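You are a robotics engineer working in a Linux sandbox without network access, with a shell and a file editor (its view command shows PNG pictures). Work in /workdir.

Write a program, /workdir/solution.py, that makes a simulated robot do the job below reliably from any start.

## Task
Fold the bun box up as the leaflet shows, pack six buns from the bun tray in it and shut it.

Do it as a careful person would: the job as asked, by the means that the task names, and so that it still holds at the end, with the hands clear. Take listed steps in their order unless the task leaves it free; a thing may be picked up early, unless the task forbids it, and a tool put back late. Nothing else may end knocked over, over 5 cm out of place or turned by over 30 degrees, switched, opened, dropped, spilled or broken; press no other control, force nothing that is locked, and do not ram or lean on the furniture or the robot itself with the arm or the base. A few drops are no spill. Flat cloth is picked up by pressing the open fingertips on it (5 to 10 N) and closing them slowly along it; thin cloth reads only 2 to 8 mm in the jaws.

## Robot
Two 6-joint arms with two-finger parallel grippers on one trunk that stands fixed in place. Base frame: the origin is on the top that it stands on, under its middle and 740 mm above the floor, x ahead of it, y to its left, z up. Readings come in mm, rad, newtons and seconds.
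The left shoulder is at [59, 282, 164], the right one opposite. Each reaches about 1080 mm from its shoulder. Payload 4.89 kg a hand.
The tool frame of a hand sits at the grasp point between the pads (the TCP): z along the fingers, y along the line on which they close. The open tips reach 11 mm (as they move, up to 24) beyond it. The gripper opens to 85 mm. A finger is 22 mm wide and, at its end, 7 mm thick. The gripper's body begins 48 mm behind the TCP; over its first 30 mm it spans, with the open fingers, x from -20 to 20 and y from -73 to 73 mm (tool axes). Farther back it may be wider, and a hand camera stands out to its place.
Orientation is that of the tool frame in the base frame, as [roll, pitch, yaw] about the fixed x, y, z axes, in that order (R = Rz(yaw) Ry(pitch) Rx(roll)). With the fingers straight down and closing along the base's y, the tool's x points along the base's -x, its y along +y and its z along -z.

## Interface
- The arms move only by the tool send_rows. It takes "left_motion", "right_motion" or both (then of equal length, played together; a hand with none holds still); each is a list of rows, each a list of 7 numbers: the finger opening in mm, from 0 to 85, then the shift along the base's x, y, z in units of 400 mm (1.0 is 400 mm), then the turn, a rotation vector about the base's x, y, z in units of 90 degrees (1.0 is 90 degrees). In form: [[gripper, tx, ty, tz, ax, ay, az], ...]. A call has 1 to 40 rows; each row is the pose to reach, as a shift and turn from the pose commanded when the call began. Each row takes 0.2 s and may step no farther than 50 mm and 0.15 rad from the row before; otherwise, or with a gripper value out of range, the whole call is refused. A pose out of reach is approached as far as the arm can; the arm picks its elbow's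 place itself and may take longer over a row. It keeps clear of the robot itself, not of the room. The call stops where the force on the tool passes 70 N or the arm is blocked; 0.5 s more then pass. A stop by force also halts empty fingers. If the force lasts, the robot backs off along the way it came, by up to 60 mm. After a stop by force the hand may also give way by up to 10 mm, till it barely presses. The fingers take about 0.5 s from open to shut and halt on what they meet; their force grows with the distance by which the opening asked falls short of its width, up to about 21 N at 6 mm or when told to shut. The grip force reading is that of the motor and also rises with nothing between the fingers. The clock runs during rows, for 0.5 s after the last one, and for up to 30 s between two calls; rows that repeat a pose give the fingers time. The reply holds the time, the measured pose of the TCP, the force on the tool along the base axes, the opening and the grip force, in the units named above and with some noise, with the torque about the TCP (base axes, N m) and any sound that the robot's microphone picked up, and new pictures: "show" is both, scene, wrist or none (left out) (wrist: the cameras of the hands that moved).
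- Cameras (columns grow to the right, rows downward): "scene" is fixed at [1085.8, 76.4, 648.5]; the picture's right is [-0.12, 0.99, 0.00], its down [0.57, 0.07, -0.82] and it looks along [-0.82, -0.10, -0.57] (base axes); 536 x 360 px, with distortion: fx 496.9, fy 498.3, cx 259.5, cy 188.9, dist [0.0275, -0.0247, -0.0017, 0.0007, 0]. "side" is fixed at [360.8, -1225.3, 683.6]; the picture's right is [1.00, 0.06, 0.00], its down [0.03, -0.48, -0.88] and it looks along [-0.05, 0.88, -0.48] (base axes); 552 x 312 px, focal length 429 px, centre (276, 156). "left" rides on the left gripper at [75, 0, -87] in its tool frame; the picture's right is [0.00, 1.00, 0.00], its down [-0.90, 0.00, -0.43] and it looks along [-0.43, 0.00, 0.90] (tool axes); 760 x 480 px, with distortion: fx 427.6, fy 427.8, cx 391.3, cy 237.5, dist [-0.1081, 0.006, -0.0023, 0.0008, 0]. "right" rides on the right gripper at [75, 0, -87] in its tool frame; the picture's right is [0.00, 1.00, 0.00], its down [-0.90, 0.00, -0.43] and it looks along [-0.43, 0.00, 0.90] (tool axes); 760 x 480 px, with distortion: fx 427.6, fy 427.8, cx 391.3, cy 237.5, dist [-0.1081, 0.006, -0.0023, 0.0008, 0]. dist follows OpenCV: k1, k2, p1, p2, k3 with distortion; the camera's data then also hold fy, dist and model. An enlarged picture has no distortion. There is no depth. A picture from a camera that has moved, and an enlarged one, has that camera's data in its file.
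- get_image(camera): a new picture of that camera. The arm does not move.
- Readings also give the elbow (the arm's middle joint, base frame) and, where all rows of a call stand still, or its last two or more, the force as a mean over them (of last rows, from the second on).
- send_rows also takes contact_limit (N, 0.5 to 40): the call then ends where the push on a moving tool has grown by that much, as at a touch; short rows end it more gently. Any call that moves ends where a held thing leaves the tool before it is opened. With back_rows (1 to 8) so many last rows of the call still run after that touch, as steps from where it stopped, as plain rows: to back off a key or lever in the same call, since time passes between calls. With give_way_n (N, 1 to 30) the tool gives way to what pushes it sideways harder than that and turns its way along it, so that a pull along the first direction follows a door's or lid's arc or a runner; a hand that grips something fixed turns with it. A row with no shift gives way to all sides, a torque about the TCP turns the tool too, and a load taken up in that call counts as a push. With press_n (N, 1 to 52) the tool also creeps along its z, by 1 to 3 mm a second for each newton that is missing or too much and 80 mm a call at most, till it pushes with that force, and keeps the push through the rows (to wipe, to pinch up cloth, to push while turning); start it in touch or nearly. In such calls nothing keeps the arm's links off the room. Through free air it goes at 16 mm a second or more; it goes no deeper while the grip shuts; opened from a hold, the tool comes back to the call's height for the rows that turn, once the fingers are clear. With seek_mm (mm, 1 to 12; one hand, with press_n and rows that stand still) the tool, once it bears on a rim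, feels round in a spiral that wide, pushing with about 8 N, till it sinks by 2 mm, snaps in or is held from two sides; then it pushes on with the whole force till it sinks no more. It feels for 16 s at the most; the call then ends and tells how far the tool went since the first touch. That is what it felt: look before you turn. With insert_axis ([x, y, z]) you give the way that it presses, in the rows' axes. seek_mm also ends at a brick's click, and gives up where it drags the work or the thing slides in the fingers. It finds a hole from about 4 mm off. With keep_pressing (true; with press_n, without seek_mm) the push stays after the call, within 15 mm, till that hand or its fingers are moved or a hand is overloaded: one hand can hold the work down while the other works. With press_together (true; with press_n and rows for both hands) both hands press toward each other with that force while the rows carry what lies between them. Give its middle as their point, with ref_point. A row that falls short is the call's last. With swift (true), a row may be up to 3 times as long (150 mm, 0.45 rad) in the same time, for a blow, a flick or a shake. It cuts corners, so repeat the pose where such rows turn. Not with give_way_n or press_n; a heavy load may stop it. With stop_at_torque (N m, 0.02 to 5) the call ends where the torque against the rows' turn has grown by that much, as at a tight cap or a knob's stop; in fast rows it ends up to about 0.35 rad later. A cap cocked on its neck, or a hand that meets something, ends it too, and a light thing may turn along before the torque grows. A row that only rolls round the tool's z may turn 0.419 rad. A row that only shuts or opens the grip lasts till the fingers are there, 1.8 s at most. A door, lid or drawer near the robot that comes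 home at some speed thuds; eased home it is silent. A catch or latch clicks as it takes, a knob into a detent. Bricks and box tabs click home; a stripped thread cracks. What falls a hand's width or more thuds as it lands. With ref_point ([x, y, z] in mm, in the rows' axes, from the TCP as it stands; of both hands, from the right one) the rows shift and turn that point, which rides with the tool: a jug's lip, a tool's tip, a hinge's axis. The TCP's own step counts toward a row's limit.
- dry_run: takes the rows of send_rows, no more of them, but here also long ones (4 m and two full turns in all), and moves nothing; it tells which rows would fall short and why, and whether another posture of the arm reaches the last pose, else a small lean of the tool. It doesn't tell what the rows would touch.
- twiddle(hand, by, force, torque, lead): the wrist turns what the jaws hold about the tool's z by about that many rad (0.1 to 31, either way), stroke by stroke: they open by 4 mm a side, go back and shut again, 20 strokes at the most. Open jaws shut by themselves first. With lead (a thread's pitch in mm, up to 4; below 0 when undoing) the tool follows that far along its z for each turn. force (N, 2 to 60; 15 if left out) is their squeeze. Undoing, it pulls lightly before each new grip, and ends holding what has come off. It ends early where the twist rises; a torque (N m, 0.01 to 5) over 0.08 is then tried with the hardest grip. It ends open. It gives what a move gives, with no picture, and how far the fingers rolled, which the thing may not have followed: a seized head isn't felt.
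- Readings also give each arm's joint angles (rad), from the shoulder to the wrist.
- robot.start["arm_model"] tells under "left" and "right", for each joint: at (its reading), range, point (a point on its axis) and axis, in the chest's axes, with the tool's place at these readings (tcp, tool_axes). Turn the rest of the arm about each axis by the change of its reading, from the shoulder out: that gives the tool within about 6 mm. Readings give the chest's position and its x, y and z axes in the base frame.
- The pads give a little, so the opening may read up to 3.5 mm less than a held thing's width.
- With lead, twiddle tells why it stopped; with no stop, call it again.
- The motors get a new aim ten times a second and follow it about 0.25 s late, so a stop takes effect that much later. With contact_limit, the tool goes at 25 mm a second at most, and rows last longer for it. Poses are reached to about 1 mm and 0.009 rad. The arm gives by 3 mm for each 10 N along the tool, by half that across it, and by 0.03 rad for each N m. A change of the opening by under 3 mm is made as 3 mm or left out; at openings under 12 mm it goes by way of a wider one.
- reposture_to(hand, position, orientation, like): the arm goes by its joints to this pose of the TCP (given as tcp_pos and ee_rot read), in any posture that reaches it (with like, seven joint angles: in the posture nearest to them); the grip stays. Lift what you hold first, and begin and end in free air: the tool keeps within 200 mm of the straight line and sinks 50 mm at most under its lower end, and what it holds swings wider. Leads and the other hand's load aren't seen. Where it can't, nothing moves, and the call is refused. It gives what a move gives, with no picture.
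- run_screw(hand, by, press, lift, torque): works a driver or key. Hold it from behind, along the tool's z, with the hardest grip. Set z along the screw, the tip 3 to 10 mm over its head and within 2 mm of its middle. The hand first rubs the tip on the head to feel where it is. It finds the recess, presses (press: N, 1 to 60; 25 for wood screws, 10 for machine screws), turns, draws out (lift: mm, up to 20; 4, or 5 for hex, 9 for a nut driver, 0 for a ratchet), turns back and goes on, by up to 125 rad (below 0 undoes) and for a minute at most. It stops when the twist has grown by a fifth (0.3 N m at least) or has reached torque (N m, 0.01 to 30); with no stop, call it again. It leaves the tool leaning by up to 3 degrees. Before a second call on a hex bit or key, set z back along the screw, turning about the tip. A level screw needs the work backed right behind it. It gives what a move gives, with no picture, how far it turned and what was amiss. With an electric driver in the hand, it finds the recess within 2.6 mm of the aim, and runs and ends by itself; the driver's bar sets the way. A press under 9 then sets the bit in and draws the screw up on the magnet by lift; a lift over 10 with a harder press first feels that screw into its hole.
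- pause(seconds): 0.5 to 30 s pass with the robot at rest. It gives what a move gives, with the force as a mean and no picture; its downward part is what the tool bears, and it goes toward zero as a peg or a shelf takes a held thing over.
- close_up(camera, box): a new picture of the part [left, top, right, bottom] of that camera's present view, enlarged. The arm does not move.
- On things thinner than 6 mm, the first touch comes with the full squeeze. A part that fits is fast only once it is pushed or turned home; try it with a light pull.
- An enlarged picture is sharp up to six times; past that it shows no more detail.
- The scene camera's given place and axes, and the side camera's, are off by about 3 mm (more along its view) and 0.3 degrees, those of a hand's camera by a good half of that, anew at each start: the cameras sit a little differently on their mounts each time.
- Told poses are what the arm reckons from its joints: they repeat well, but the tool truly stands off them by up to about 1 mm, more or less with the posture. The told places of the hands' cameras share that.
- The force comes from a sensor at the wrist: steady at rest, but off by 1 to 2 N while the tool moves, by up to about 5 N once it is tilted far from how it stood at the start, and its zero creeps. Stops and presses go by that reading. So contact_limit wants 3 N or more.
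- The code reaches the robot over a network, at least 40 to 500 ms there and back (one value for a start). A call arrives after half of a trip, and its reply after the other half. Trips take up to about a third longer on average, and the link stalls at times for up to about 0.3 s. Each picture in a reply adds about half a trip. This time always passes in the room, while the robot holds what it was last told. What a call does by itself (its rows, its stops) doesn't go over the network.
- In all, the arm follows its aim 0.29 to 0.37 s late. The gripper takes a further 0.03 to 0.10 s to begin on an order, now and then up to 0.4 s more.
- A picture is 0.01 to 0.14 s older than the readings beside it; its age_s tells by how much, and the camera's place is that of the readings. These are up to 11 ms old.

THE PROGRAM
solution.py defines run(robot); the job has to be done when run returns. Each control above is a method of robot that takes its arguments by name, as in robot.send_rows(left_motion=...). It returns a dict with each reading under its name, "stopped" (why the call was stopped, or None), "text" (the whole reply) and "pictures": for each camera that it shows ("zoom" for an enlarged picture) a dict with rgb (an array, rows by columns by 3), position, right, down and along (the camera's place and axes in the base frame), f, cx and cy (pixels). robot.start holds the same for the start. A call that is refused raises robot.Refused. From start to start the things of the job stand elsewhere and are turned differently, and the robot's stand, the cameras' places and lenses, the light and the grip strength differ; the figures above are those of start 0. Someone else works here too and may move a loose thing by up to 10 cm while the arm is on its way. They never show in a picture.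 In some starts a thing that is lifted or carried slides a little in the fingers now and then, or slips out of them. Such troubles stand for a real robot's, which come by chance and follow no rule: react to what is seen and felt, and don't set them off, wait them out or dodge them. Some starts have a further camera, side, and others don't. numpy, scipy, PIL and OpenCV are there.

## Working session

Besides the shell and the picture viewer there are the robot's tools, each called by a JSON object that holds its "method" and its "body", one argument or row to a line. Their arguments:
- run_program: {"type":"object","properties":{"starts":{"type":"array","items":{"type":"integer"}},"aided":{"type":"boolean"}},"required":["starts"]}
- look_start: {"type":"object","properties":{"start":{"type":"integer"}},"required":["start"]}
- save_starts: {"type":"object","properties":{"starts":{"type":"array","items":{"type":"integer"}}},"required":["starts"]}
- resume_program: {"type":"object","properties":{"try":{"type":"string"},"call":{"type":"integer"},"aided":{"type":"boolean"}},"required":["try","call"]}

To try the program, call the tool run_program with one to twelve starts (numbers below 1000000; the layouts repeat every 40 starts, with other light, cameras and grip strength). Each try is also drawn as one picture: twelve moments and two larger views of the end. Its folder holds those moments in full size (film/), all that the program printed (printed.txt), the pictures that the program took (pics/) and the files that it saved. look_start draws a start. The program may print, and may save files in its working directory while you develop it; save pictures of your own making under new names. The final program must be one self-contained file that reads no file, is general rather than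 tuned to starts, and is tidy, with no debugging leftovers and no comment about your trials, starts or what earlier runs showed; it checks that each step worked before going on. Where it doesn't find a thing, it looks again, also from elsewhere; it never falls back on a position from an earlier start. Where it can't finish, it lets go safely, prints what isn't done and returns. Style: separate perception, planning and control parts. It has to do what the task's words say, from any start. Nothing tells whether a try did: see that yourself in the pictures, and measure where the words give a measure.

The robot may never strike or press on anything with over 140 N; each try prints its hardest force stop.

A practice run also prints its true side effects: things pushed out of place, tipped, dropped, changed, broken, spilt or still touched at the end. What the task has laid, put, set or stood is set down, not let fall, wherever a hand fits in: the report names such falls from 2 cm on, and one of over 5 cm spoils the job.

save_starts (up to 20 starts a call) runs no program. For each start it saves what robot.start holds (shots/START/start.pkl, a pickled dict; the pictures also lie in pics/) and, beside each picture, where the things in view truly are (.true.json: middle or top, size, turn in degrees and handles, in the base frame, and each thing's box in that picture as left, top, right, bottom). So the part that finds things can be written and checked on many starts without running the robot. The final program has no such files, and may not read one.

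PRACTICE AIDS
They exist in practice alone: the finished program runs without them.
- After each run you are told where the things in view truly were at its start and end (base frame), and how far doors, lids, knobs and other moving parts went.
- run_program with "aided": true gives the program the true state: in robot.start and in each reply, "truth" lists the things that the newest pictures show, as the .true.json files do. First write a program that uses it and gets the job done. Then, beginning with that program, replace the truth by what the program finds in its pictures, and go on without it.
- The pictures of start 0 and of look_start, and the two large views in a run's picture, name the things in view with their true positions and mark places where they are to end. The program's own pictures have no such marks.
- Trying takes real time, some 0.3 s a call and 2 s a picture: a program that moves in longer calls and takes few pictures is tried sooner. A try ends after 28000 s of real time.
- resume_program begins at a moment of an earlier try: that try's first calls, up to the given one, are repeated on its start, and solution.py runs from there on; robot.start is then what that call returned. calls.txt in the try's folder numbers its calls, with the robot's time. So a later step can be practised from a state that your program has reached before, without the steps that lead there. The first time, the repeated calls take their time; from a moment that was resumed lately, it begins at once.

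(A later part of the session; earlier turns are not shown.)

```bash
cd /workdir && cat src/30_view.py src/32_room.py
```

```text
# ---------------------------------------------------------------- perception

CARD_TINT = vec(0.17, 0.26)  # log(red / green) and log(green / blue) of the card; a bun has twice that


class View:
    """A picture without distortion. `brown` is 0 on grey things, 1 on card and about 2 on a bun."""

    def __init__(self, picture, blockers, error):
        self.origin = vec(*picture['position'])
        self.axes = np.column_stack([picture[key] for key in ('right', 'down', 'along')])
        self.focal = vec(picture['f'], picture.get('fy', picture['f']))
        self.centre = vec(picture['cx'], picture['cy'])
        self.blockers, self.error = blockers, error
        rgb = np.float32(picture['rgb'])
        if picture.get('dist') is not None:
            K = np.diag([*self.focal, 1])
            K[:2, 2] = self.centre
            rgb = cv2.undistort(rgb, K, vec(*picture['dist']))
        self.size = vec(*rgb.shape[1::-1])
        logs = np.log(cv2.GaussianBlur(rgb, (0, 0), 0.7) + 6)
        self.light = logs.mean(2)
        tint = logs[..., :2] - logs[..., 1:]
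        lit = tint[self.light > np.log(70)]
        low, high = np.percentile(lit.sum(1), (10, 35))
        tint -= np.median(lit[(lit.sum(1) >= low) & (lit.sum(1) <= high)], 0)
        self.brown = np.float32(np.minimum(tint.sum(2) / CARD_TINT.sum(),
                                           tint[..., 0] / CARD_TINT[0] + 0.4))

    def project(self, points, mount=None):
        """Pixels of points; mount shifts and turns the camera in its own axes."""
        p = (points - self.origin) @ self.axes
        if mount is not None:
            p = p - mount[:3] - np.cross(np.radians(mount[3:]), p - mount[:3])
        return p[..., :2] / np.maximum(p[..., 2:], 10) * self.focal + self.centre

    def frames(self, pixels):
        return ((pixels > 3) & (pixels < self.size - 4)).all(-1)

    def sees(self, points):
        """Which points are in the picture and not hidden by the robot."""
        seen = self.frames(self.project(points)) & ((points - self.origin) @ self.axes[:, 2] > 30)
        ends = points[seen][:, None]
        rays = Capsules(ends * 0 + self.origin, ends, vec(0))
        seen[seen] = clearance(rays, self.blockers) > 4
        return seen

    def uncovered(self):
        """An image that is 1 where the robot is not in the picture."""
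        pixels = np.stack(np.meshgrid(*(np.arange(4, size, 8) for size in self.size)), -1)
        ends = self.origin + 2000 * np.dstack([(pixels - self.centre) / self.focal,
                                               np.ones(pixels.shape[:2])]) @ self.axes.T
        rays = Capsules(0 * ends[..., None, :] + self.origin, ends[..., None, :], vec(0))
        return cv2.resize(np.uint8(clearance(rays, self.blockers) > 4), self.brown.shape[::-1])

    def from_above(self, image, height, step):
        """An image as it lies on a level plane, and where it shows that plane."""
        seen = np.uint8(self.sees(table_grid(height, 10)))
        pixels = self.project(table_grid(height, step))
        seen = cv2.resize(cv2.erode(seen, None), pixels.shape[1::-1]) > 0
        return sample(image, pixels), seen & self.frames(pixels)


TABLE_LOW, TABLE_HIGH = vec(-500, -800), vec(900, 800)


def table_grid(height, step):
    """Points over the robot's surroundings, indexed by x and y."""
    x, y = np.meshgrid(*(np.arange(low + step / 2, high, step)
                         for low, high in zip(TABLE_LOW, TABLE_HIGH)), indexing='ij')
    return np.stack([x, y, 0 * x + height], -1)


def sample(image, pixels):
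    pixels = np.float32(np.clip(pixels, -9, 9999))
    return cv2.remap(image, pixels[..., 0], pixels[..., 1], cv2.INTER_LINEAR,
                     borderMode=cv2.BORDER_REPLICATE)


def box_solids(spot, folds):
    """The corners of each panel."""
    return [to_world(spot, np.vstack([on_panel(frame, PANELS[name].outline, level)
                                      for level in (0, CARD)]))
            for name, frame in panel_frames(folds).items()]


def filled(shape, clouds):
    mask = np.zeros(shape, np.uint8)
    for cloud in clouds:
        hull = cv2.convexHull(np.int32(np.clip(cloud, -5000, 5000) * 8))
        cv2.fillConvexPoly(mask, hull, 1, shift=3)
    return mask


def search_box(views, folds, near=(200, 0)):
    """The spot at which the box's shape covers the card in the views best."""
    step, half = 5, 90
    maps = []
    for view in views:
        brown, seen = view.from_above(view.brown, CARD, step)
        maps.append(np.float32(np.clip(1 - 2.5 * abs(brown - 1), -1, 1) * seen))
    best = (-np.inf, None)
    for yaw in range(0, 360, 5):
        solids, score = box_solids((*near, yaw), folds), 0
        for view, card in zip(views, maps):
            eye = view.origin
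            shadows = [eye + (s - eye) * (eye[2] - CARD) / np.maximum(eye[2] - s[:, 2:], 40)
                       for s in solids]
            inside = filled((2 * half + 1,) * 2, [(s[:, 1::-1] - near[::-1]) / step + half
                                                  for s in shadows])
            pattern = 2 * np.float32(inside) - cv2.dilate(inside, np.ones((11, 11)))
            score = score + cv2.filter2D(card, -1, pattern, borderType=cv2.BORDER_CONSTANT)
        at = np.unravel_index(score.argmax(), score.shape)
        best = max(best, (score[at], (*(TABLE_LOW + (vec(*at) + 0.5) * step), yaw)))
    return vec(*best[1])


OUTLINES = {name: along_outline(panel.outline, 6) for name, panel in PANELS.items()}


def outline_points(spot, folds):
    """Points along the panels' edges: on the underside, on the top, and a little farther along."""
    parts = []
    for name, frame in panel_frames(folds).items():
        points, ways = OUTLINES[name]
        parts.append([on_panel(frame, points, 0), on_panel(frame, points, CARD),
                      on_panel(frame, points + ways, 0)])
    return to_world(spot, np.concatenate(parts, 1))


def silhouette(view, spot, folds, mount):
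    """The edge points that stand against the background: level, index, pixel and outward normal."""
    points = outline_points(spot, folds)
    under, top, farther = pixels = view.project(points, mount)
    mask = filled(view.brown.shape, [view.project(s, mount) for s in box_solids(spot, folds)])
    index = np.tile(np.flatnonzero(view.sees(points[1])), 2)
    normal = unit(farther - under)[index, ::-1] * vec(1, -1)
    normal[len(index) // 2:] *= -1
    level = np.int_(dot((top - under)[index], normal) > 0)
    at = pixels[level, index]
    if not len(at):
        return level, index, at, normal
    beside = at[:, None] + normal[:, None] * vec(2.5, 5, 8)[:, None]
    keep = (sample(mask, beside) == 0).all(1) & view.frames(beside).all(1)
    return level[keep], index[keep], at[keep], normal[keep]


def edge_offsets(view, at, normal, reach):
    """How far out along each normal the card ends, and whether it does so within reach."""
    steps = np.arange(-reach - 3, reach + 4.)
    line = at[:, None] + normal[:, None] * steps[:, None]
    brown = np.clip(sample(view.brown, line), 0, 1.2)
    inner, outer = (brown[:, :-6] + brown[:, 1:-5]) / 2, (brown[:, 5:-1] + brown[:, 6:]) / 2
    drop = (inner - outer) * (inner > 0.7) * (outer < 0.6) * view.frames(line[:, 3:-3])
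    slope = brown[:, 2:-4] - brown[:, 4:-2]
    best = (drop * (1 + slope) * (1 - 0.3 * abs(steps[3:-3]) / reach)).argmax(1)
    rows = np.arange(len(at))
    window = brown[rows[:, None], best[:, None] + np.arange(1, 6)]
    share = (window - outer[rows, best, None]) / np.maximum(drop[rows, best, None], 0.1)
    return steps[best + 3] + share.sum(1) - 2.5, drop[rows, best] > 0.35


Fit = namedtuple('Fit', 'spot folds share error')


def fit_box(views, spot, folds, loose, reaches=(24, 16, 8, 4, 3)):
    """Fits the box's silhouette to the views. `loose` tells how far each free fold may be off."""
    names, size = list(loose), 3 + len(loose)
    start = np.concatenate([spot, [folds.get(name, 0) for name in names], np.zeros(6 * len(views))])
    spread = np.concatenate([(40, 40, 15), list(loose.values())]
                            + [np.repeat((view.error, view.error / 10), 3) for view in views])
    state = start.copy()

    def shape(values):
        return values[:3], {**folds, **dict(zip(names, values[3:]))}

    for reach in reaches:
        nudged = [outline_points(*shape(state[:size] + 0.1 * e)) for e in np.eye(size)]
        points = outline_points(*shape(state[:size]))
        slopes, misses, wanted = [np.zeros((0, len(state)))], [np.zeros(0)], 0
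        for i, view in enumerate(views):
            own = slice(size + 6 * i, size + 6 * i + 6)
            level, index, at, normal = silhouette(view, *shape(state[:size]), state[own])
            if not len(at):
                continue
            offset, found = edge_offsets(view, at, normal, reach)
            moved = [view.project(p[level, index], state[own]) for p in nudged]
            moved += [view.project(points[level, index], state[own] + 0.1 * e) for e in np.eye(6)]
            slope = np.zeros((len(at), len(state)))
            slope[:, np.r_[:size, own]] = dot(np.array(moved) - at, normal).T / 0.1
            slopes.append(slope[found])
            misses.append(offset[found])
            wanted += len(at)
        slope, miss = np.vstack(slopes), np.concatenate(misses)
        change = np.zeros(len(state))
        for scale in (reach, reach / 2, reach / 4, reach / 4):
            weight = 1 / (1 + ((miss - slope @ change) / scale) ** 2) ** 2 / reach ** 2
            doubt = np.linalg.inv(slope.T * weight @ slope + np.diag(spread ** -2.))
            change = doubt @ (slope.T * weight @ miss + (start - state) / spread ** 2)
        state += change
    share = np.sum(abs(miss - slope @ change) < 2) / (wanted + 10)
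    return Fit(*shape(state[:size]), share, np.sqrt(doubt[0, 0] + doubt[1, 1] + 4 * doubt[2, 2]))


def shows_rather(views, spot, folds, instead):
    """From -1 to 1: how much more the views show the box with these folds than with the others."""
    votes = [np.zeros(0)]
    for view in views:
        one, two = (filled(view.brown.shape, [view.project(s) for s in box_solids(spot, shape)])
                    for shape in (folds, instead))
        for shape, mask, sign in ((folds, one > two, 1), (instead, two > one, -1)):
            points = outline_points(spot, shape)[1]
            points = np.vstack([points, (points + np.roll(points, 5, 0)) / 2])
            points = points[view.sees(points)]
            if len(points):
                pixels = view.project(points)[:, None] + 4 * heading(np.arange(0, 360, 60))[:, :2]
                telling = (sample(cv2.erode(np.uint8(mask), None), pixels) > 0) & view.frames(pixels)
                votes.append(sign * np.sign(sample(view.brown, pixels)[telling] - 0.55) / view.error)
    votes = np.concatenate(votes)
    return votes.sum() / (abs(votes).sum() + 5)


def in_ring(image, step, inner, outer):
    """The mean of a map between two distances from each of its points."""
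    span = np.arange(-44, 45, step)
    radius = np.hypot(*np.meshgrid(span, span))
    ring = (radius >= inner) & (radius < outer)
    return cv2.filter2D(np.float32(image), -1, ring / ring.sum(), borderType=cv2.BORDER_CONSTANT)


def search_tray(views):
    """The tray's spot, from the pattern of its buns, and how clearly each bun shows."""
    step, best = 4, (-np.inf,)
    maps = [view.from_above(view.brown, BUN_LEVEL, step) for view in views]
    crust = (sum(np.clip(4 * (brown - 1.3), -1, 1) * seen for brown, seen in maps)
             / (sum(seen for _, seen in maps) + 0.1))
    scores = 0.6 * in_ring(crust, step, 0, 28) - 0.4 * in_ring(crust, step, 35, 44)
    for yaw in range(0, 180, 2):
        shifts = np.int_(np.round(to_world((0, 0, yaw), TRAY_PLACES)[:, :2] / step))
        each = np.array([np.roll(scores, -shift, (0, 1)) for shift in shifts])
        total = np.maximum(each, 0).sum(0)
        i, j = np.unravel_index(total.argmax(), total.shape)
        best = max(best, (total[i, j], i, j, yaw, list(each[:, i, j])))
    return vec(*(TABLE_LOW + (vec(*best[1:3]) + 0.5) * step), best[3]), vec(*best[4])


def find_buns(view):
    """The buns that a close view shows, the clearest first: brown discs with specks of sugar."""
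    step, buns = 2, []
    brown, seen = view.from_above(view.brown, BUN_LEVEL, step)
    plain = cv2.morphologyEx(brown, cv2.MORPH_CLOSE, np.ones((5, 5)))
    crust = np.float32(np.clip(4 * (plain - 1.55), -1, 1) * seen)
    specks = np.clip(plain - brown - 0.2, 0, 0.5) * seen * (plain > 1.3)
    sugar = np.clip((in_ring(specks, step, 0, 20) - in_ring(specks, step, 22, 30)) / 0.08, -1, 1)
    while True:
        disc = 0.8 * in_ring(crust, step, 18, 31) - 0.2 * in_ring(crust, step, 35, 42)
        scores = disc + 0.25 * cv2.GaussianBlur(sugar, (0, 0), 2)
        if scores.max() < 0.7:
            return buns
        i, j = np.unravel_index(scores.argmax(), scores.shape)
        buns.append(vec(*(TABLE_LOW + (vec(i, j) + 0.5) * step), 0))
        cv2.circle(crust, (int(j), int(i)), BUN_RADIUS // step, -1, -1)


def shows_bun(view, place):
    """From -1 to 1: how much a close view shows a bun at a place."""
    points = place + BUN_LEVEL * UP + np.vstack([r * heading(np.arange(0, 360, 15)) for r in (15, 22)])
    return np.mean(np.sign(sample(view.brown, view.project(points)[None]) - 1.55) * view.sees(points))


# The leaflet's pictures as ellipses: the middle (across and up the board), half axes and slant.
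LEAFLET_PICTURES = [(u, 223, 45, 21, 25) for u in (-151, -50, 51, 152)] + [
    (-150, 143, 41, 23, 20), (-53, 143, 45, 24, -25), (52, 143, 42, 25, 35), (152, 141, 32, 33, 0),
    (-148, 55, 44, 25, -10), (-28, 54, 54, 32, -10), (126, 51, 50, 38, 0)]


def on_leaflet(points):
    u, v = np.transpose(points)
    return np.stack([u, v * sin(LEAFLET_LEAN), v * cos(LEAFLET_LEAN)], -1)


def spots_near(spot, across, along, turned):
    """A grid of spots round this one, over these ranges in its own frame."""
    grid = np.array(list(itertools.product(range(-across, across + 1, 20),
                                           range(-along, along + 1, 20), [0])))
    return np.vstack([to_world(spot, grid) + (spot[2] + yaw) * UP
                      for yaw in range(-turned, turned + 1, 5)])


def leaflet_marks(step):
    """Points on the leaflet, and their colour: from -1 on the paper to 1 on a picture."""
    grid = np.array(list(itertools.product(np.arange(-200, 201, step), np.arange(12, 280, step), [0])))
    radius = np.min([norm(to_local((u, v, slant), grid)[:, :2] / half)
                     for u, v, *half, slant in LEAFLET_PICTURES], 0)
    return on_leaflet(grid[:, :2]), np.clip(4 * (1 - radius), -1, 1)


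def search_leaflet(views, spots):
    """The spot of the leaflet's foot, near one of these spots, and how well it matches (up to 1)."""
    images = [np.dstack([cv2.GaussianBlur(np.clip(view.brown, 0, 1.2), (0, 0), 1.5), view.uncovered()])
              for view in views]

    def scores(spots, marks, colour):
        feet = spots * vec(1, 1, 0)
        points = marks @ yaw_matrix(spots[:, 2]).swapaxes(1, 2) + feet[:, None]
        total, weight = 0, 0.6
        for view, image in zip(views, images):
            pixels = view.project(points)
            brown, free = np.moveaxis(sample(image, pixels), -1, 0)
            facing = dot(unit(view.origin - feet), heading(spots[:, 2] - 90) + UP / 2) > 0.3
            seen = view.frames(pixels) * (free > 0.9) * facing[:, None]
            one, two = (seen * (values - (values * seen).sum(1, keepdims=True)
                                / (seen.sum(1, keepdims=True) + 1e-6)) for values in (brown, colour))
            total = total + seen.mean(1) * dot(one, two) / (norm(one) * norm(two) + 0.5)
            weight = weight + seen.mean(1)
        return total / weight

    for size, step in ((1, 28.5), (0.5, 20), (0.3, 12.5), (0.15, 12.5), (0, 10)):
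        pattern = leaflet_marks(step)
        found = np.concatenate([scores(part, *pattern)
                                for part in np.array_split(spots, 1 + len(spots) // 1000)])
        best = spots[np.argsort(-found)[:int(1 + 30 * size)]]
        spots = (best[:, None] + size * vec(10, 10, 2.5) * list(
            itertools.product((-1, 0, 1), repeat=3))).reshape(-1, 3)
    return best[0], found.max()


def search_table_edge(views, leaflet, on_table):
    """The table's front edge: the sharp step in colour that the views agree on at the table's height.

    Gives a spot on the edge with y toward the wall, and by how much that line beats all others.
    """
    step, maps, lines = 2, [], []
    for view in views:
        colour = np.dstack([view.light / 0.05, view.brown / 0.15]).astype(np.float32)
        without_joints = cv2.medianBlur(cv2.morphologyEx(colour, cv2.MORPH_CLOSE, np.ones((5, 5))), 3)
        colour, seen = view.from_above(without_joints, 0, step)
        bare = cv2.erode(np.uint8(seen & (colour[..., 1] < 4)), np.ones((7, 7)), borderValue=0)
        maps.append(np.dstack([colour, bare]).astype(np.float32))
    for yaw in leaflet[2] + np.arange(-32, 32, 0.5):
        inward = heading(yaw + 90)
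        foot = leaflet[:2] @ inward[:2]
        offsets = np.arange(foot - 740, min(foot - 460, np.min(on_table @ inward)), step)
        if len(offsets) < 5:
            continue
        points = np.arange(-800, 800, 8)[:, None] * heading(yaw) + offsets[:, None, None] * inward
        cells = ((points[..., :2] - TABLE_LOW) / step - 0.5)[..., ::-1]
        total = 0
        for view, image in zip(views, maps):
            strip = sample(image, cells)
            slope = cv2.blur((strip[2:] - strip[:-2])[..., :2], (9, 1))
            sharp = np.minimum(norm(slope) - norm(cv2.blur(slope, (1, 15))), 1)
            votes = ((sharp - 0.3) * strip[1:-1, :, 2]).sum(1)
            total = total + cv2.dilate(votes, np.ones(1 + 2 * int(view.error))).ravel()
        lines += zip(total, offsets[1:], itertools.repeat(yaw))
    best, offset, yaw = max(lines, default=(0, 0, 0))
    rival = max((score for score, at, _ in lines if abs(at - offset) > 25), default=0)
    return offset * heading(yaw + 90) + yaw * UP, best - max(rival, 0)
```

```bash
cd /workdir && cat src/40_room.py src/42_ways.py
```

```text
# ---------------------------------------------------------------- planning: the room

TABLE_DEPTH = 890
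ARMS_APART = 8
MAP_STEP = 3
PASSING_OUT, PASSING_HEIGHTS = (280, 310, 340, 420, 520, 620), (150, 210, 280, 350)


def grown(group, by):
    return group._replace(r=group.r + by)


def lying(spot, group):
    return Capsules(to_world(spot, group.a), to_world(spot, group.b), group.r)


def rectangle_distance(spot, points, middle, half):
    beyond = abs(to_local(spot, points)[..., :2] - middle) - half
    return norm(np.maximum(beyond, 0)) + np.minimum(beyond.max(-1), 0)


def leaflet_distance(spot, points):
    return rectangle_distance(spot, points, (0, 100), (LEAFLET_HALF_WIDTH, 100))


def box_capsules(folds):
    """The edges and diagonals of the panels that stand off the table, in the box frame."""
    items = [((0, 0, -50), (0, 0, -50), 0)]
    for name, frame in panel_frames(folds).items():
        corners = on_panel(frame, PANELS[name].outline)
        if corners[:, 2].max() > 8 and name != 'rim':
            items += [(corners[i - 1], corners[i], 2) for i in range(len(corners))]
            items += [(corners[i], corners[i + 2], 2) for i in range(2)]
    return capsules(*items)


def box_points(*shapes):
    """Points along the box's edges in each of these shapes, in the box frame."""
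    points = np.vstack([on_panel(frame, np.vstack([along_outline(PANELS[name].outline, 35)[0],
                                                   PANELS[name].outline]))
                        for folds in shapes for name, frame in panel_frames(folds).items()])
    return points[np.unique(np.round(points / (12, 12, 45) + (0, 0, 0.4)), axis=0,
                            return_index=True)[1]]


def bun_capsule(bun):
    return capsules((bun + 10 * UP, bun + 10 * UP, BUN_RADIUS + 3))


class Room:
    """What the arms and the box have to keep clear of. A margin below 0 is too close."""

    def __init__(self, edge, leaflet, tray, buns, home=None):
        """`home` is the leaflet's own place, which is kept free while it stands elsewhere."""
        self.edge, self.leaflet, self.tray, self.buns = edge, leaflet, tray, buns
        self.home = leaflet if home is None else home
        across = LEAFLET_HALF_WIDTH - 10
        self.board = lying(leaflet, capsules(*[(*on_leaflet([(-across, v), (across, v)]), 42)
                                               for v in np.linspace(20, LEAFLET_LENGTH - 15, 6)]))
        self.free = self.free_maps()
        self.caution = 0  # grows while the controller finds the arms too close
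        self.swings = dict.fromkeys(HANDS, (-180, 180))
        self.swings = {hand: self.swing_range(hand) for hand in HANDS}

    def having(self, **changes):
        return Room(**{'edge': self.edge, 'leaflet': self.leaflet, 'tray': self.tray,
                       'buns': self.buns, 'home': self.home, **changes})

    def swing_range(self, hand):
        """How far an arm can swing to each side before the room stops it."""
        stances = np.array([[[(SIDE[hand] * -10 + way * bearing, out, height, 0, 0, 0)
                              for bearing in range(0, 160, 2)]
                             for out, height in itertools.product(PASSING_OUT, PASSING_HEIGHTS)]
                            for way in (-1, 1)], float)
        arm = Arm(hand, posed(hand, stances, 0))
        passed = arm.swing[np.minimum.accumulate(self.arm_margin(arm), -1) > 0]
        return passed.min(initial=0), passed.max(initial=0)

    def keep_within(self, room):
        """Lets the arms swing only as far as they could in another room as well."""
        self.swings = {hand: np.clip(self.swings[hand], *room.swings[hand]) for hand in HANDS}

    def inside(self, points):
        """How far points lie in from the table's front edge."""
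        return to_local(self.edge, points)[..., 1]

    def things(self, but=None):
        """The tray, the buns and the leaflet, as what a hand may not touch; but for one of them."""
        rim = vec(*(TRAY_HALF - 4), 6) * [(1, 1, 1), (1, -1, 1), (-1, -1, 1), (-1, 1, 1)]
        things = [lying(self.tray, capsules(*[(rim[i - 1], rim[i], 11) for i in range(4)]))]
        things += [bun_capsule(bun) for bun in self.buns if bun is not but]
        return join(*things, *[self.board] * (but is not self.board))

    def leaflet_margin(self, body):
        """How far the shoulder and the upper arm are from the leaflet and the room behind it."""
        up = body.b[..., 1, :] - body.a[..., 1, :]
        points = [body.a[..., 0, :], body.b[..., 0, :], body.a[..., 1, :] + up / 6,
                  body.a[..., 1, :] + up / 3]
        x, y, z = np.moveaxis(to_local(self.leaflet, points), -1, 0)
        outside = np.stack([z * sin(LEAFLET_LEAN) - y * cos(LEAFLET_LEAN),
                            abs(x) - LEAFLET_HALF_WIDTH,
                            y * sin(LEAFLET_LEAN) + z * cos(LEAFLET_LEAN) - LEAFLET_LENGTH], -1)
        return (norm(np.maximum(outside, 0)) + np.minimum(outside.max(-1), 0)).min(0) - 62

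    def arm_margin(self, arm, things=None):
        body = arm.body
        depth = np.maximum(self.inside(body.a), self.inside(body.b)) + body.r
        height = (np.minimum(body.a[..., 2], body.b[..., 2]) - body.r)[..., WRIST:FINGERS]
        fixed = join(grown(MAST, 10), grown(PEDESTAL[other(arm.hand)], 20))
        low, high = self.swings[arm.hand]
        return np.minimum.reduce([
            8 * np.minimum(arm.swing - low, high - arm.swing) + 10,
            arm.own_margin() - 6 - self.caution / 2, TABLE_DEPTH - 15 - depth.max(-1), height.min(-1),
            self.leaflet_margin(body), clearance(some(body, slice(2, None)), fixed),
            clearance(some(body, slice(2, HAND)), self.board),
            clearance(some(body, slice(HAND, None)), things or self.things())])

    def free_maps(self):
        """From above: the margin of card that lies flat, stands as a wall, or stands higher.

        Flat card slides under the robot's feet.
        """
        at = table_grid(0, MAP_STEP)
        flat = np.minimum.reduce([
            rectangle_distance(self.tray, at, 0, TRAY_HALF) - 8, TABLE_DEPTH - 20 - self.inside(at),
            leaflet_distance(self.leaflet, at) - 25, leaflet_distance(self.home, at) - 25])
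        base = np.minimum(*(norm(at[..., :2] - shoulder[:2]) for shoulder in SHOULDER.values()))
        wall = np.minimum.reduce([flat, norm(at) - 60, norm(at + 60 * X) - 70, base - 88])
        return np.stack([flat, wall, np.minimum(wall, base - 215)])

    def box_margin(self, spots, points):
        """The margin of the box's points at each of the spots."""
        at = (points[:, 0] + 1j * points[:, 1]) * np.exp(1j * np.radians(spots[:, 2:]))
        cells = [np.clip(np.int_((part + spots[:, i:i + 1] - TABLE_LOW[i]) / MAP_STEP),
                         0, self.free.shape[1 + i] - 1) for i, part in enumerate((at.real, at.imag))]
        return self.free[(np.digitize(points[:, 2], (5, 90)), *cells)].min(1)

    def support(self, spots, points):
        """How far the outermost of these points of the box frame lies inside the table's edge."""
        at = dot(yaw_matrix(spots[:, 2])[:, None], np.asarray(points, float)[..., None, :])
        return self.inside(at + (spots * (1, 1, 0))[:, None]).min(-1)
# ---------------------------------------------------------------- planning: the ways of the hands
# Each class below is one way for a hand to do one step, in the box frame. Its `poses` mark out
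# the room that the hand needs; the first of them hovers over the start.

HOVER = 175
STANDING = {'wall': 91, 'ear': 86, 'wing': 92, 'flap': 54}


def hover(pose, height=HOVER):
    return pose._replace(p=vec(*pose.p[:2], max(height, pose.p[2])))


def leaning(toward, degrees):
    """The way that the fingers point when the hand leans toward a side."""
    return DOWN * cos(degrees) - toward * sin(degrees)


class Way:
    poses = None
    cost = 0
    holding = 28  # newtons with which the other hand has to press the box down
    alone = 0  # how many of the poses come before the other hand joins in
    bears = np.zeros((1, 3))  # points that need the table under them
    line = None  # a point on the line along which the hand pushes, and the line's normal
    touch = None  # where the fingertip comes down, and the card's edge beside it

    def beside(self, hold):
        """How far the push passes by the place at which the other hand holds."""
        return abs((hold.point - self.line[0]) @ self.line[1]) if self.line else 0


class Swing(Way):
    """A shut fingertip bears on the free edge of a flat panel and swings it round its crease."""

    def __init__(self, name, radius, peak, offset, closing, lean):
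        self.out, self.radius, self.peak = PANELS[name].out, radius, peak
        along = np.cross(UP, self.out)
        self.crease = self.out * PANELS[name].hinge + offset + 1.3 * UP
        self.R = tool_axes(leaning(along, lean), turn(UP, closing) @ along)
        deep, wide = (11, 7) if closing % 180 == 0 else (7, 11)
        self.corner = (self.R[:, 2] * tip_reach(0) - self.out * deep
                       + np.sign(lean) * wide * leaning(along, lean - 90))
        edge = self.crease + self.out * radius
        self.start = self.bearing(edge + 8 * self.out + 4 * UP)
        self.poses = stack([hover(self.start), self.start, self.at(60, radius),
                            self.at(peak, radius), hover(self.at(100, radius + 12))])
        self.cost = 3 * abs(lean) + 25 * (closing % 180 > 0)
        self.bears, self.line = self.crease[None], (self.crease, along)
        self.touch = (edge + (8 + deep) * self.out, edge)

    def bearing(self, point):
        """The pose with the fingertip's leading lower corner at a point."""
        return Pose(point - self.corner, self.R, 0)

    def at(self, angle, radius):
        return self.bearing(self.crease + radius * (self.out * cos(angle) + UP * sin(angle))
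                            + 1.3 * (self.out * sin(angle) - UP * cos(angle)))


class FrontSwing(Swing):
    """The front wall is swung up and its top rolled over; the jaws then pinch the inner wall in."""

    TUCK = ((-5, 38, -82), (-5, 38, -82), (5, 38, -82), (12, 39, -81), (20, 40, -79), (30, 42, -77),
            (38, 43, -76.5), (45, 44, -76.5), (52, 48, -76.5), (61, 54, -76.5), (61, 54, -76.5))
    holding = 40

    def __init__(self, offset, closing):
        super().__init__('front', 105.5, 90, offset, closing, 0)
        self.cost, self.x = 0, offset[0]
        self.poses = stack([hover(self.start), self.start, self.at(50, 105), self.at(90, 105),
                            self.rolled_over(80), self.jaws(-82, -29, 57), self.jaws(-77, -39, 5),
                            hover(self.jaws(-83, -58, 5))])

    def jaws(self, outer, inner, height, gap=None):
        """The pose with the pads at these two places along y."""
        wide = inner - outer
        return Pose(vec(self.x, (outer + inner) / 2, height + tip_reach(wide)), self.R,
                    wide if gap is None else gap)

    def raised(self, angle):
        return shifted(self.at(angle, 105.5 - angle / 45), 2.5 * Y)

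    def rolled_over(self, angle, gap=0):
        radius = 52 - angle / 22.5
        inner = -78.5 + radius * sin(angle) - 1.5 * cos(angle)
        return self.jaws(inner - gap, inner, 52.5 + radius * cos(angle) + 1.5 * sin(angle))

    def tucked(self, angle, radius, outer):
        """One finger outside the front wall, the other on the inner wall, which hangs at this angle."""
        return self.jaws(outer, -67 + radius * cos(angle) + 1.5 * sin(angle),
                         52.5 - radius * sin(angle) + 1.5 * cos(angle))


class BackSwing(Swing):
    """A fingertip that leans back bears on the flap, and swings the lid and the back wall up as one."""

    def __init__(self, offset, closing):
        super().__init__('back', 197, 109, offset, closing, 0)
        self.R, self.corner = turn(X, -22) @ self.R, turn(X, -22) @ self.corner
        self.start = self.at(3, 228)
        self.poses = stack([hover(self.start), self.start, self.at(3, 197), self.at(45, 195),
                            self.at(80, 194), self.at(109, 193), hover(self.at(52, 222), 260)])
        self.bears = np.array([self.crease, self.crease - 100 * Y])
        self.line = self.touch = None


class EarPush(Way):
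    """The side of a shut fingertip turns an ear in, low down and past its place."""

    BEHIND, PEAK, CLEAR = -62, 144, 68

    def __init__(self, sx, sy, flip):
        self.crease, self.out, self.inward = vec(99 * sx, 71 * sy, 9), sy * Y, -sx * X
        self.flip = flip
        self.poses = stack([hover(self.at(self.BEHIND))]
                           + [self.at(angle) for angle in (self.BEHIND, -20, 0, 20, 40, 60, 90, 144)]
                           + [hover(self.at(self.CLEAR))])

    def behind(self, angle):
        return self.out * sin(angle) - self.inward * cos(angle)

    def at(self, angle):
        normal = self.behind(angle)
        z = unit(DOWN - 0.1 * normal)
        R = tool_axes(z, np.cross(z, self.flip * self.behind(np.clip(angle, -20, 90))))
        beside = CARD / 2 + 11 * abs(normal @ R[:, 0]) + 7 * abs(normal @ R[:, 1])
        return tip_at(self.crease + 38 * self.behind(angle + 90) + beside * normal, R)


class LidPush(Way):
    """The open jaws straddle the lid: the rear finger lays it over, the front one tucks the flap.

    The paths give the inner corners of the front and the rear fingertip as (y, z, y, z).
    """

    DRAW_IN = ((-88, 83, -3, 83), (-78, 79.5, 2, 82), (-68, 77, 6, 81.5), (-58, 73, 8, 80.5))
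    DIP = ((-58, 73, 8, 80.5), (-58.5, 67, 7, 74), (-59.5, 61.5, 6, 67), (-59.5, 61.5, 6, 67))
    RELEASE = ((-64, 62, 6, 67), (-69, 63, 6, 67), (-74, 64, 6, 67), (-78.5, 64, 6, 67))
    PRESS = ((-80, 60, 5, 60), (-81, 57, 4, 53), (-81, 57, 4, 53))
    alone = 3

    def __init__(self, flip, folds):
        self.flip, self.wall, self.lid = flip, folds['back'], folds['back'] + folds['lid']
        self.start = shifted(self.laying(self.lid), 28 * Y)
        pushed = [shifted(self.straddling(*place), -Backstop.AHEAD * Y)
                  for place in (self.DRAW_IN[-1], self.DIP[-1], self.PRESS[-1])]
        self.poses = stack([hover(self.start, 265), self.start, self.laying(125), self.laying(160),
                            *pushed, hover(pushed[-1])])
        self.bears = np.array([(x, y, 0) for x in (-90, 90) for y in (-90, 65)])

    def laying(self, lid):
        """The back wall comes up first, while the lid goes over to this angle from the table."""
        wall = np.interp(lid, (self.lid, min(self.lid + 60, 160)), (self.wall, 90))
        radius = np.interp(lid, (51, 93, 112, 140), (122, 125, 125, 120))
        y = 74 + 50.5 * cos(wall) + radius * cos(lid) + 1.5 * sin(lid)
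        z = 1.5 + 50.5 * sin(wall) + radius * sin(lid) - 1.5 * cos(lid)
        return self.straddling(y - 85, z, y, z)

    def straddling(self, *corners):
        front, rear = vec(0, *corners[:2]), vec(0, *corners[2:])
        R = tool_axes(np.cross(rear - front, X), self.flip * (rear - front))
        return tip_at((front + rear) / 2, R, min(85, norm(rear - front)))


class Pack(Way):
    """The jaws set the buns down, with the fingers in the gaps between them."""

    PLACES = np.array([(x, y, CARD) for y in (32, -23) for x in (-58, 58, 0)], float)

    def __init__(self, closing):
        self.R = tool_axes(DOWN, heading(closing))
        self.poses = stack([hover(around_bun(vec(0, -23, 0), self.R), 130)]
                           + [around_bun(place, self.R) for place in self.PLACES])
        self.bears = np.array([(x, y, 0) for x in (-70, 70) for y in (-45, 55)])


def around_bun(bun, R):
    return tip_at(vec(*bun[:2], 12), R, 52)


class Hold(Way):
    """The shut fingertips press a flat panel down on the table."""

    def __init__(self, point, toward, lean, closing):
        self.point = vec(*point, CARD)
        self.down = tip_at(self.point, tool_axes(leaning(heading(toward), lean),
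                                                 heading(toward + closing)))
        self.above = shifted(self.down, (5 + 11 * sin(lean)) * UP)
        self.poses = stack([hover(self.down, 125), self.down])
        self.cost, self.bears = abs(lean - 15), self.point[None]


class Pinch(Way):
    """The jaws pinch a standing wall."""

    def __init__(self, point, across, lean, height):
        R = tool_axes(leaning(np.cross(UP, across), lean), across)
        self.down = tip_at(vec(*point, height), R)._replace(gap=36)
        self.poses = stack([hover(self.down, 125), self.down])
        self.lean, self.cost = lean, 2 * abs(lean)


class Drag(Way):
    """The open fingertips press on the flat blank and take it along."""

    def __init__(self, y, closing):
        self.down = tip_at(vec(0, y, CARD), tool_axes(DOWN, heading(closing)), 60)
        self.poses = stack([hover(self.down, 125), self.down])
        self.lean, self.cost = 0, abs(y - 30) / 2


class LeafletGrip(Way):
    """The jaws pinch the leaflet's top edge; the poses are in the leaflet's frame.

    To keep off the wall the hand slants along the edge, and stands more upright than the board.
    """

    def __init__(self, across, slant, upright, flip):
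        along, up = on_leaflet([(sin(slant), -cos(slant)), (0, 1)]) @ turn(X, upright).T
        tip = on_leaflet([(across, LEAFLET_LENGTH - 8 - 18 * cos(slant))])[0]
        self.down = tip_at(tip, tool_axes(along, flip * np.cross(X, up)))._replace(gap=66)
        self.poses = stack([shifted(self.down, 85 * UP), self.down])
        self.cost = 2 * upright + abs(slant) / 4 + abs(across) / 20


class Backstop(Way):
    """The corner of a shut fingertip stands behind the back wall."""

    AHEAD = 16  # the box may slide under the push on its lid; it is pushed on to this far ahead

    def __init__(self, flip, back, lean):
        self.R = turn(X, -back) @ tool_axes(leaning(X, lean), flip * Y)
        self.wall = vec(0, 74 + 7 * cos(back), 41)
        self.poses = stack([hover(self.at(45), 150), self.at(45), self.at(-self.AHEAD)])
        self.cost = abs(lean) + back - 30

    def at(self, behind):
        return tip_at(self.wall + behind * Y, self.R)


class Step:
    """The ways to work and to hold for one step, and which of them go together."""

    def __init__(self, name, works, holds, before, after, between=()):
        self.name, self.works, self.after = name, works, {**before, **after}
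        self.points = box_points(before, self.after, *({**before, **shape} for shape in between))
        walls = join(box_capsules(before), box_capsules(self.after))
        self.holds = [hold for hold in holds if not isinstance(hold, Hold)
                      or clearance(hand_capsules(hold.poses), walls).min() > 6]
        if self.holds:
            self.holding = stack([hold.poses for hold in self.holds])
            self.pairs = [self.partners(work) for work in works]

    def partners(self, work):
        holding = hand_capsules(self.holding)
        apart = [clearance(holding, hand_capsules(Pose(*pose))).min(1) for pose in zip(*work.poses)]
        fits = np.min(apart[work.alone:], 0) > ARMS_APART
        return np.flatnonzero(fits & [work.beside(hold) <= 31 for hold in self.holds])

    def only(self, work, hold):
        step = copy.copy(self)
        step.works = [work]
        if hold:
            step.holds, step.holding, step.pairs = [hold], stack([hold.poses]), [[0]]
        return step


def holds_at(xs, ys):
    return [Hold(point, toward, lean, closing) for point in itertools.product(xs, ys)
            for toward in range(0, 360, 45) for lean in (12, 24, 36)
            for closing in range(0, 360, 90)]


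def swings(name, radius, peak, offsets):
    return [Swing(name, radius, peak, offset, closing, lean) for offset in offsets
            for closing in (0, 180) for lean in (0, -18, 18)]


def pinches(walls, height):
    return [Pinch(point, flip * across, lean, height) for point, across in walls
            for flip in (1, -1) for lean in (0, -25, 25)]


def grips_of(folds):
    """The ways to take the box along."""
    walls = [((99 * sx, 0), X) for side, sx in SIDES.items() if f'{side} wall' in folds]
    walls += [((0, -70.5), Y)] * ('inner' in folds)
    return pinches(walls, 36) or [Drag(y, closing) for y in (-20, 30, 80)
                                  for closing in range(0, 360, 90)]


def make_step(name, folds):
    """The step that folds this panel when the box has these folds."""
    words = name.split()
    sx, kind = SIDES.get(words[0]), words[-1]
    if kind == 'wall':
        ears = {f'{words[0]} {end} ear': -33 for end in ENDS}
        return Step(name, swings(name, 50.5, 160, [y * Y for y in (0, -35, 35)]),
                    holds_at((-55 * sx, -30 * sx), (-30, 0, 30)), folds,
                    {name: STANDING[kind], **ears}, [{name: 10}, {name: 50}])
    if kind == 'ear':
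        return Step(name, [EarPush(sx, ENDS[words[1]], flip) for flip in (1, -1)],
                    holds_at((-50 * sx, 0, 50 * sx), (-40, 30, 100)), folds, {name: STANDING[kind]})
    if kind == 'front':
        return Step(name, [FrontSwing(x * X, closing) for x in (0, -15, 15) for closing in (90, 270)],
                    holds_at((-30, 0, 30), (25, 35)), folds,
                    {'front': 90, 'rim': 85, 'inner': 95}, [{name: 5}, {name: 50}])
    if kind == 'wing':
        return Step(name, swings(name, 44, 155, [y * Y for y in (205, 220)]),
                    holds_at((-50 * sx, -25 * sx), (180, 200, 220)), folds,
                    {name: STANDING[kind]}, [{name: 10}])
    if kind == 'flap':
        return Step(name, swings(name, 42, 106, [x * X for x in (0, -35, 35)]),
                    holds_at((-30, 0, 30), (160, 175)), folds, {name: STANDING[kind]}, [{name: 10}])
    if kind == 'back':
        return Step(name, [BackSwing(x * X, closing) for x in (0, -30, 30) for closing in (0, 180)],
                    pinches([((x, -70.5), Y) for x in (0, -45, 45)], 28), folds,
                    {'back': 44, 'lid': 9}, [{name: 5}, {name: 25}])
    if kind == 'bun':
        return Step(name, [Pack(closing) for closing in range(45, 360, 90)], [], folds, {})
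    return Step(name, [LidPush(flip, folds) for flip in (1, -1)],
                [Backstop(flip, back, lean) for flip in (1, -1) for back in (30, 42)
                 for lean in (0, -25, 25)], folds, {'back': 89, 'lid': 90, 'flap': 88})
```

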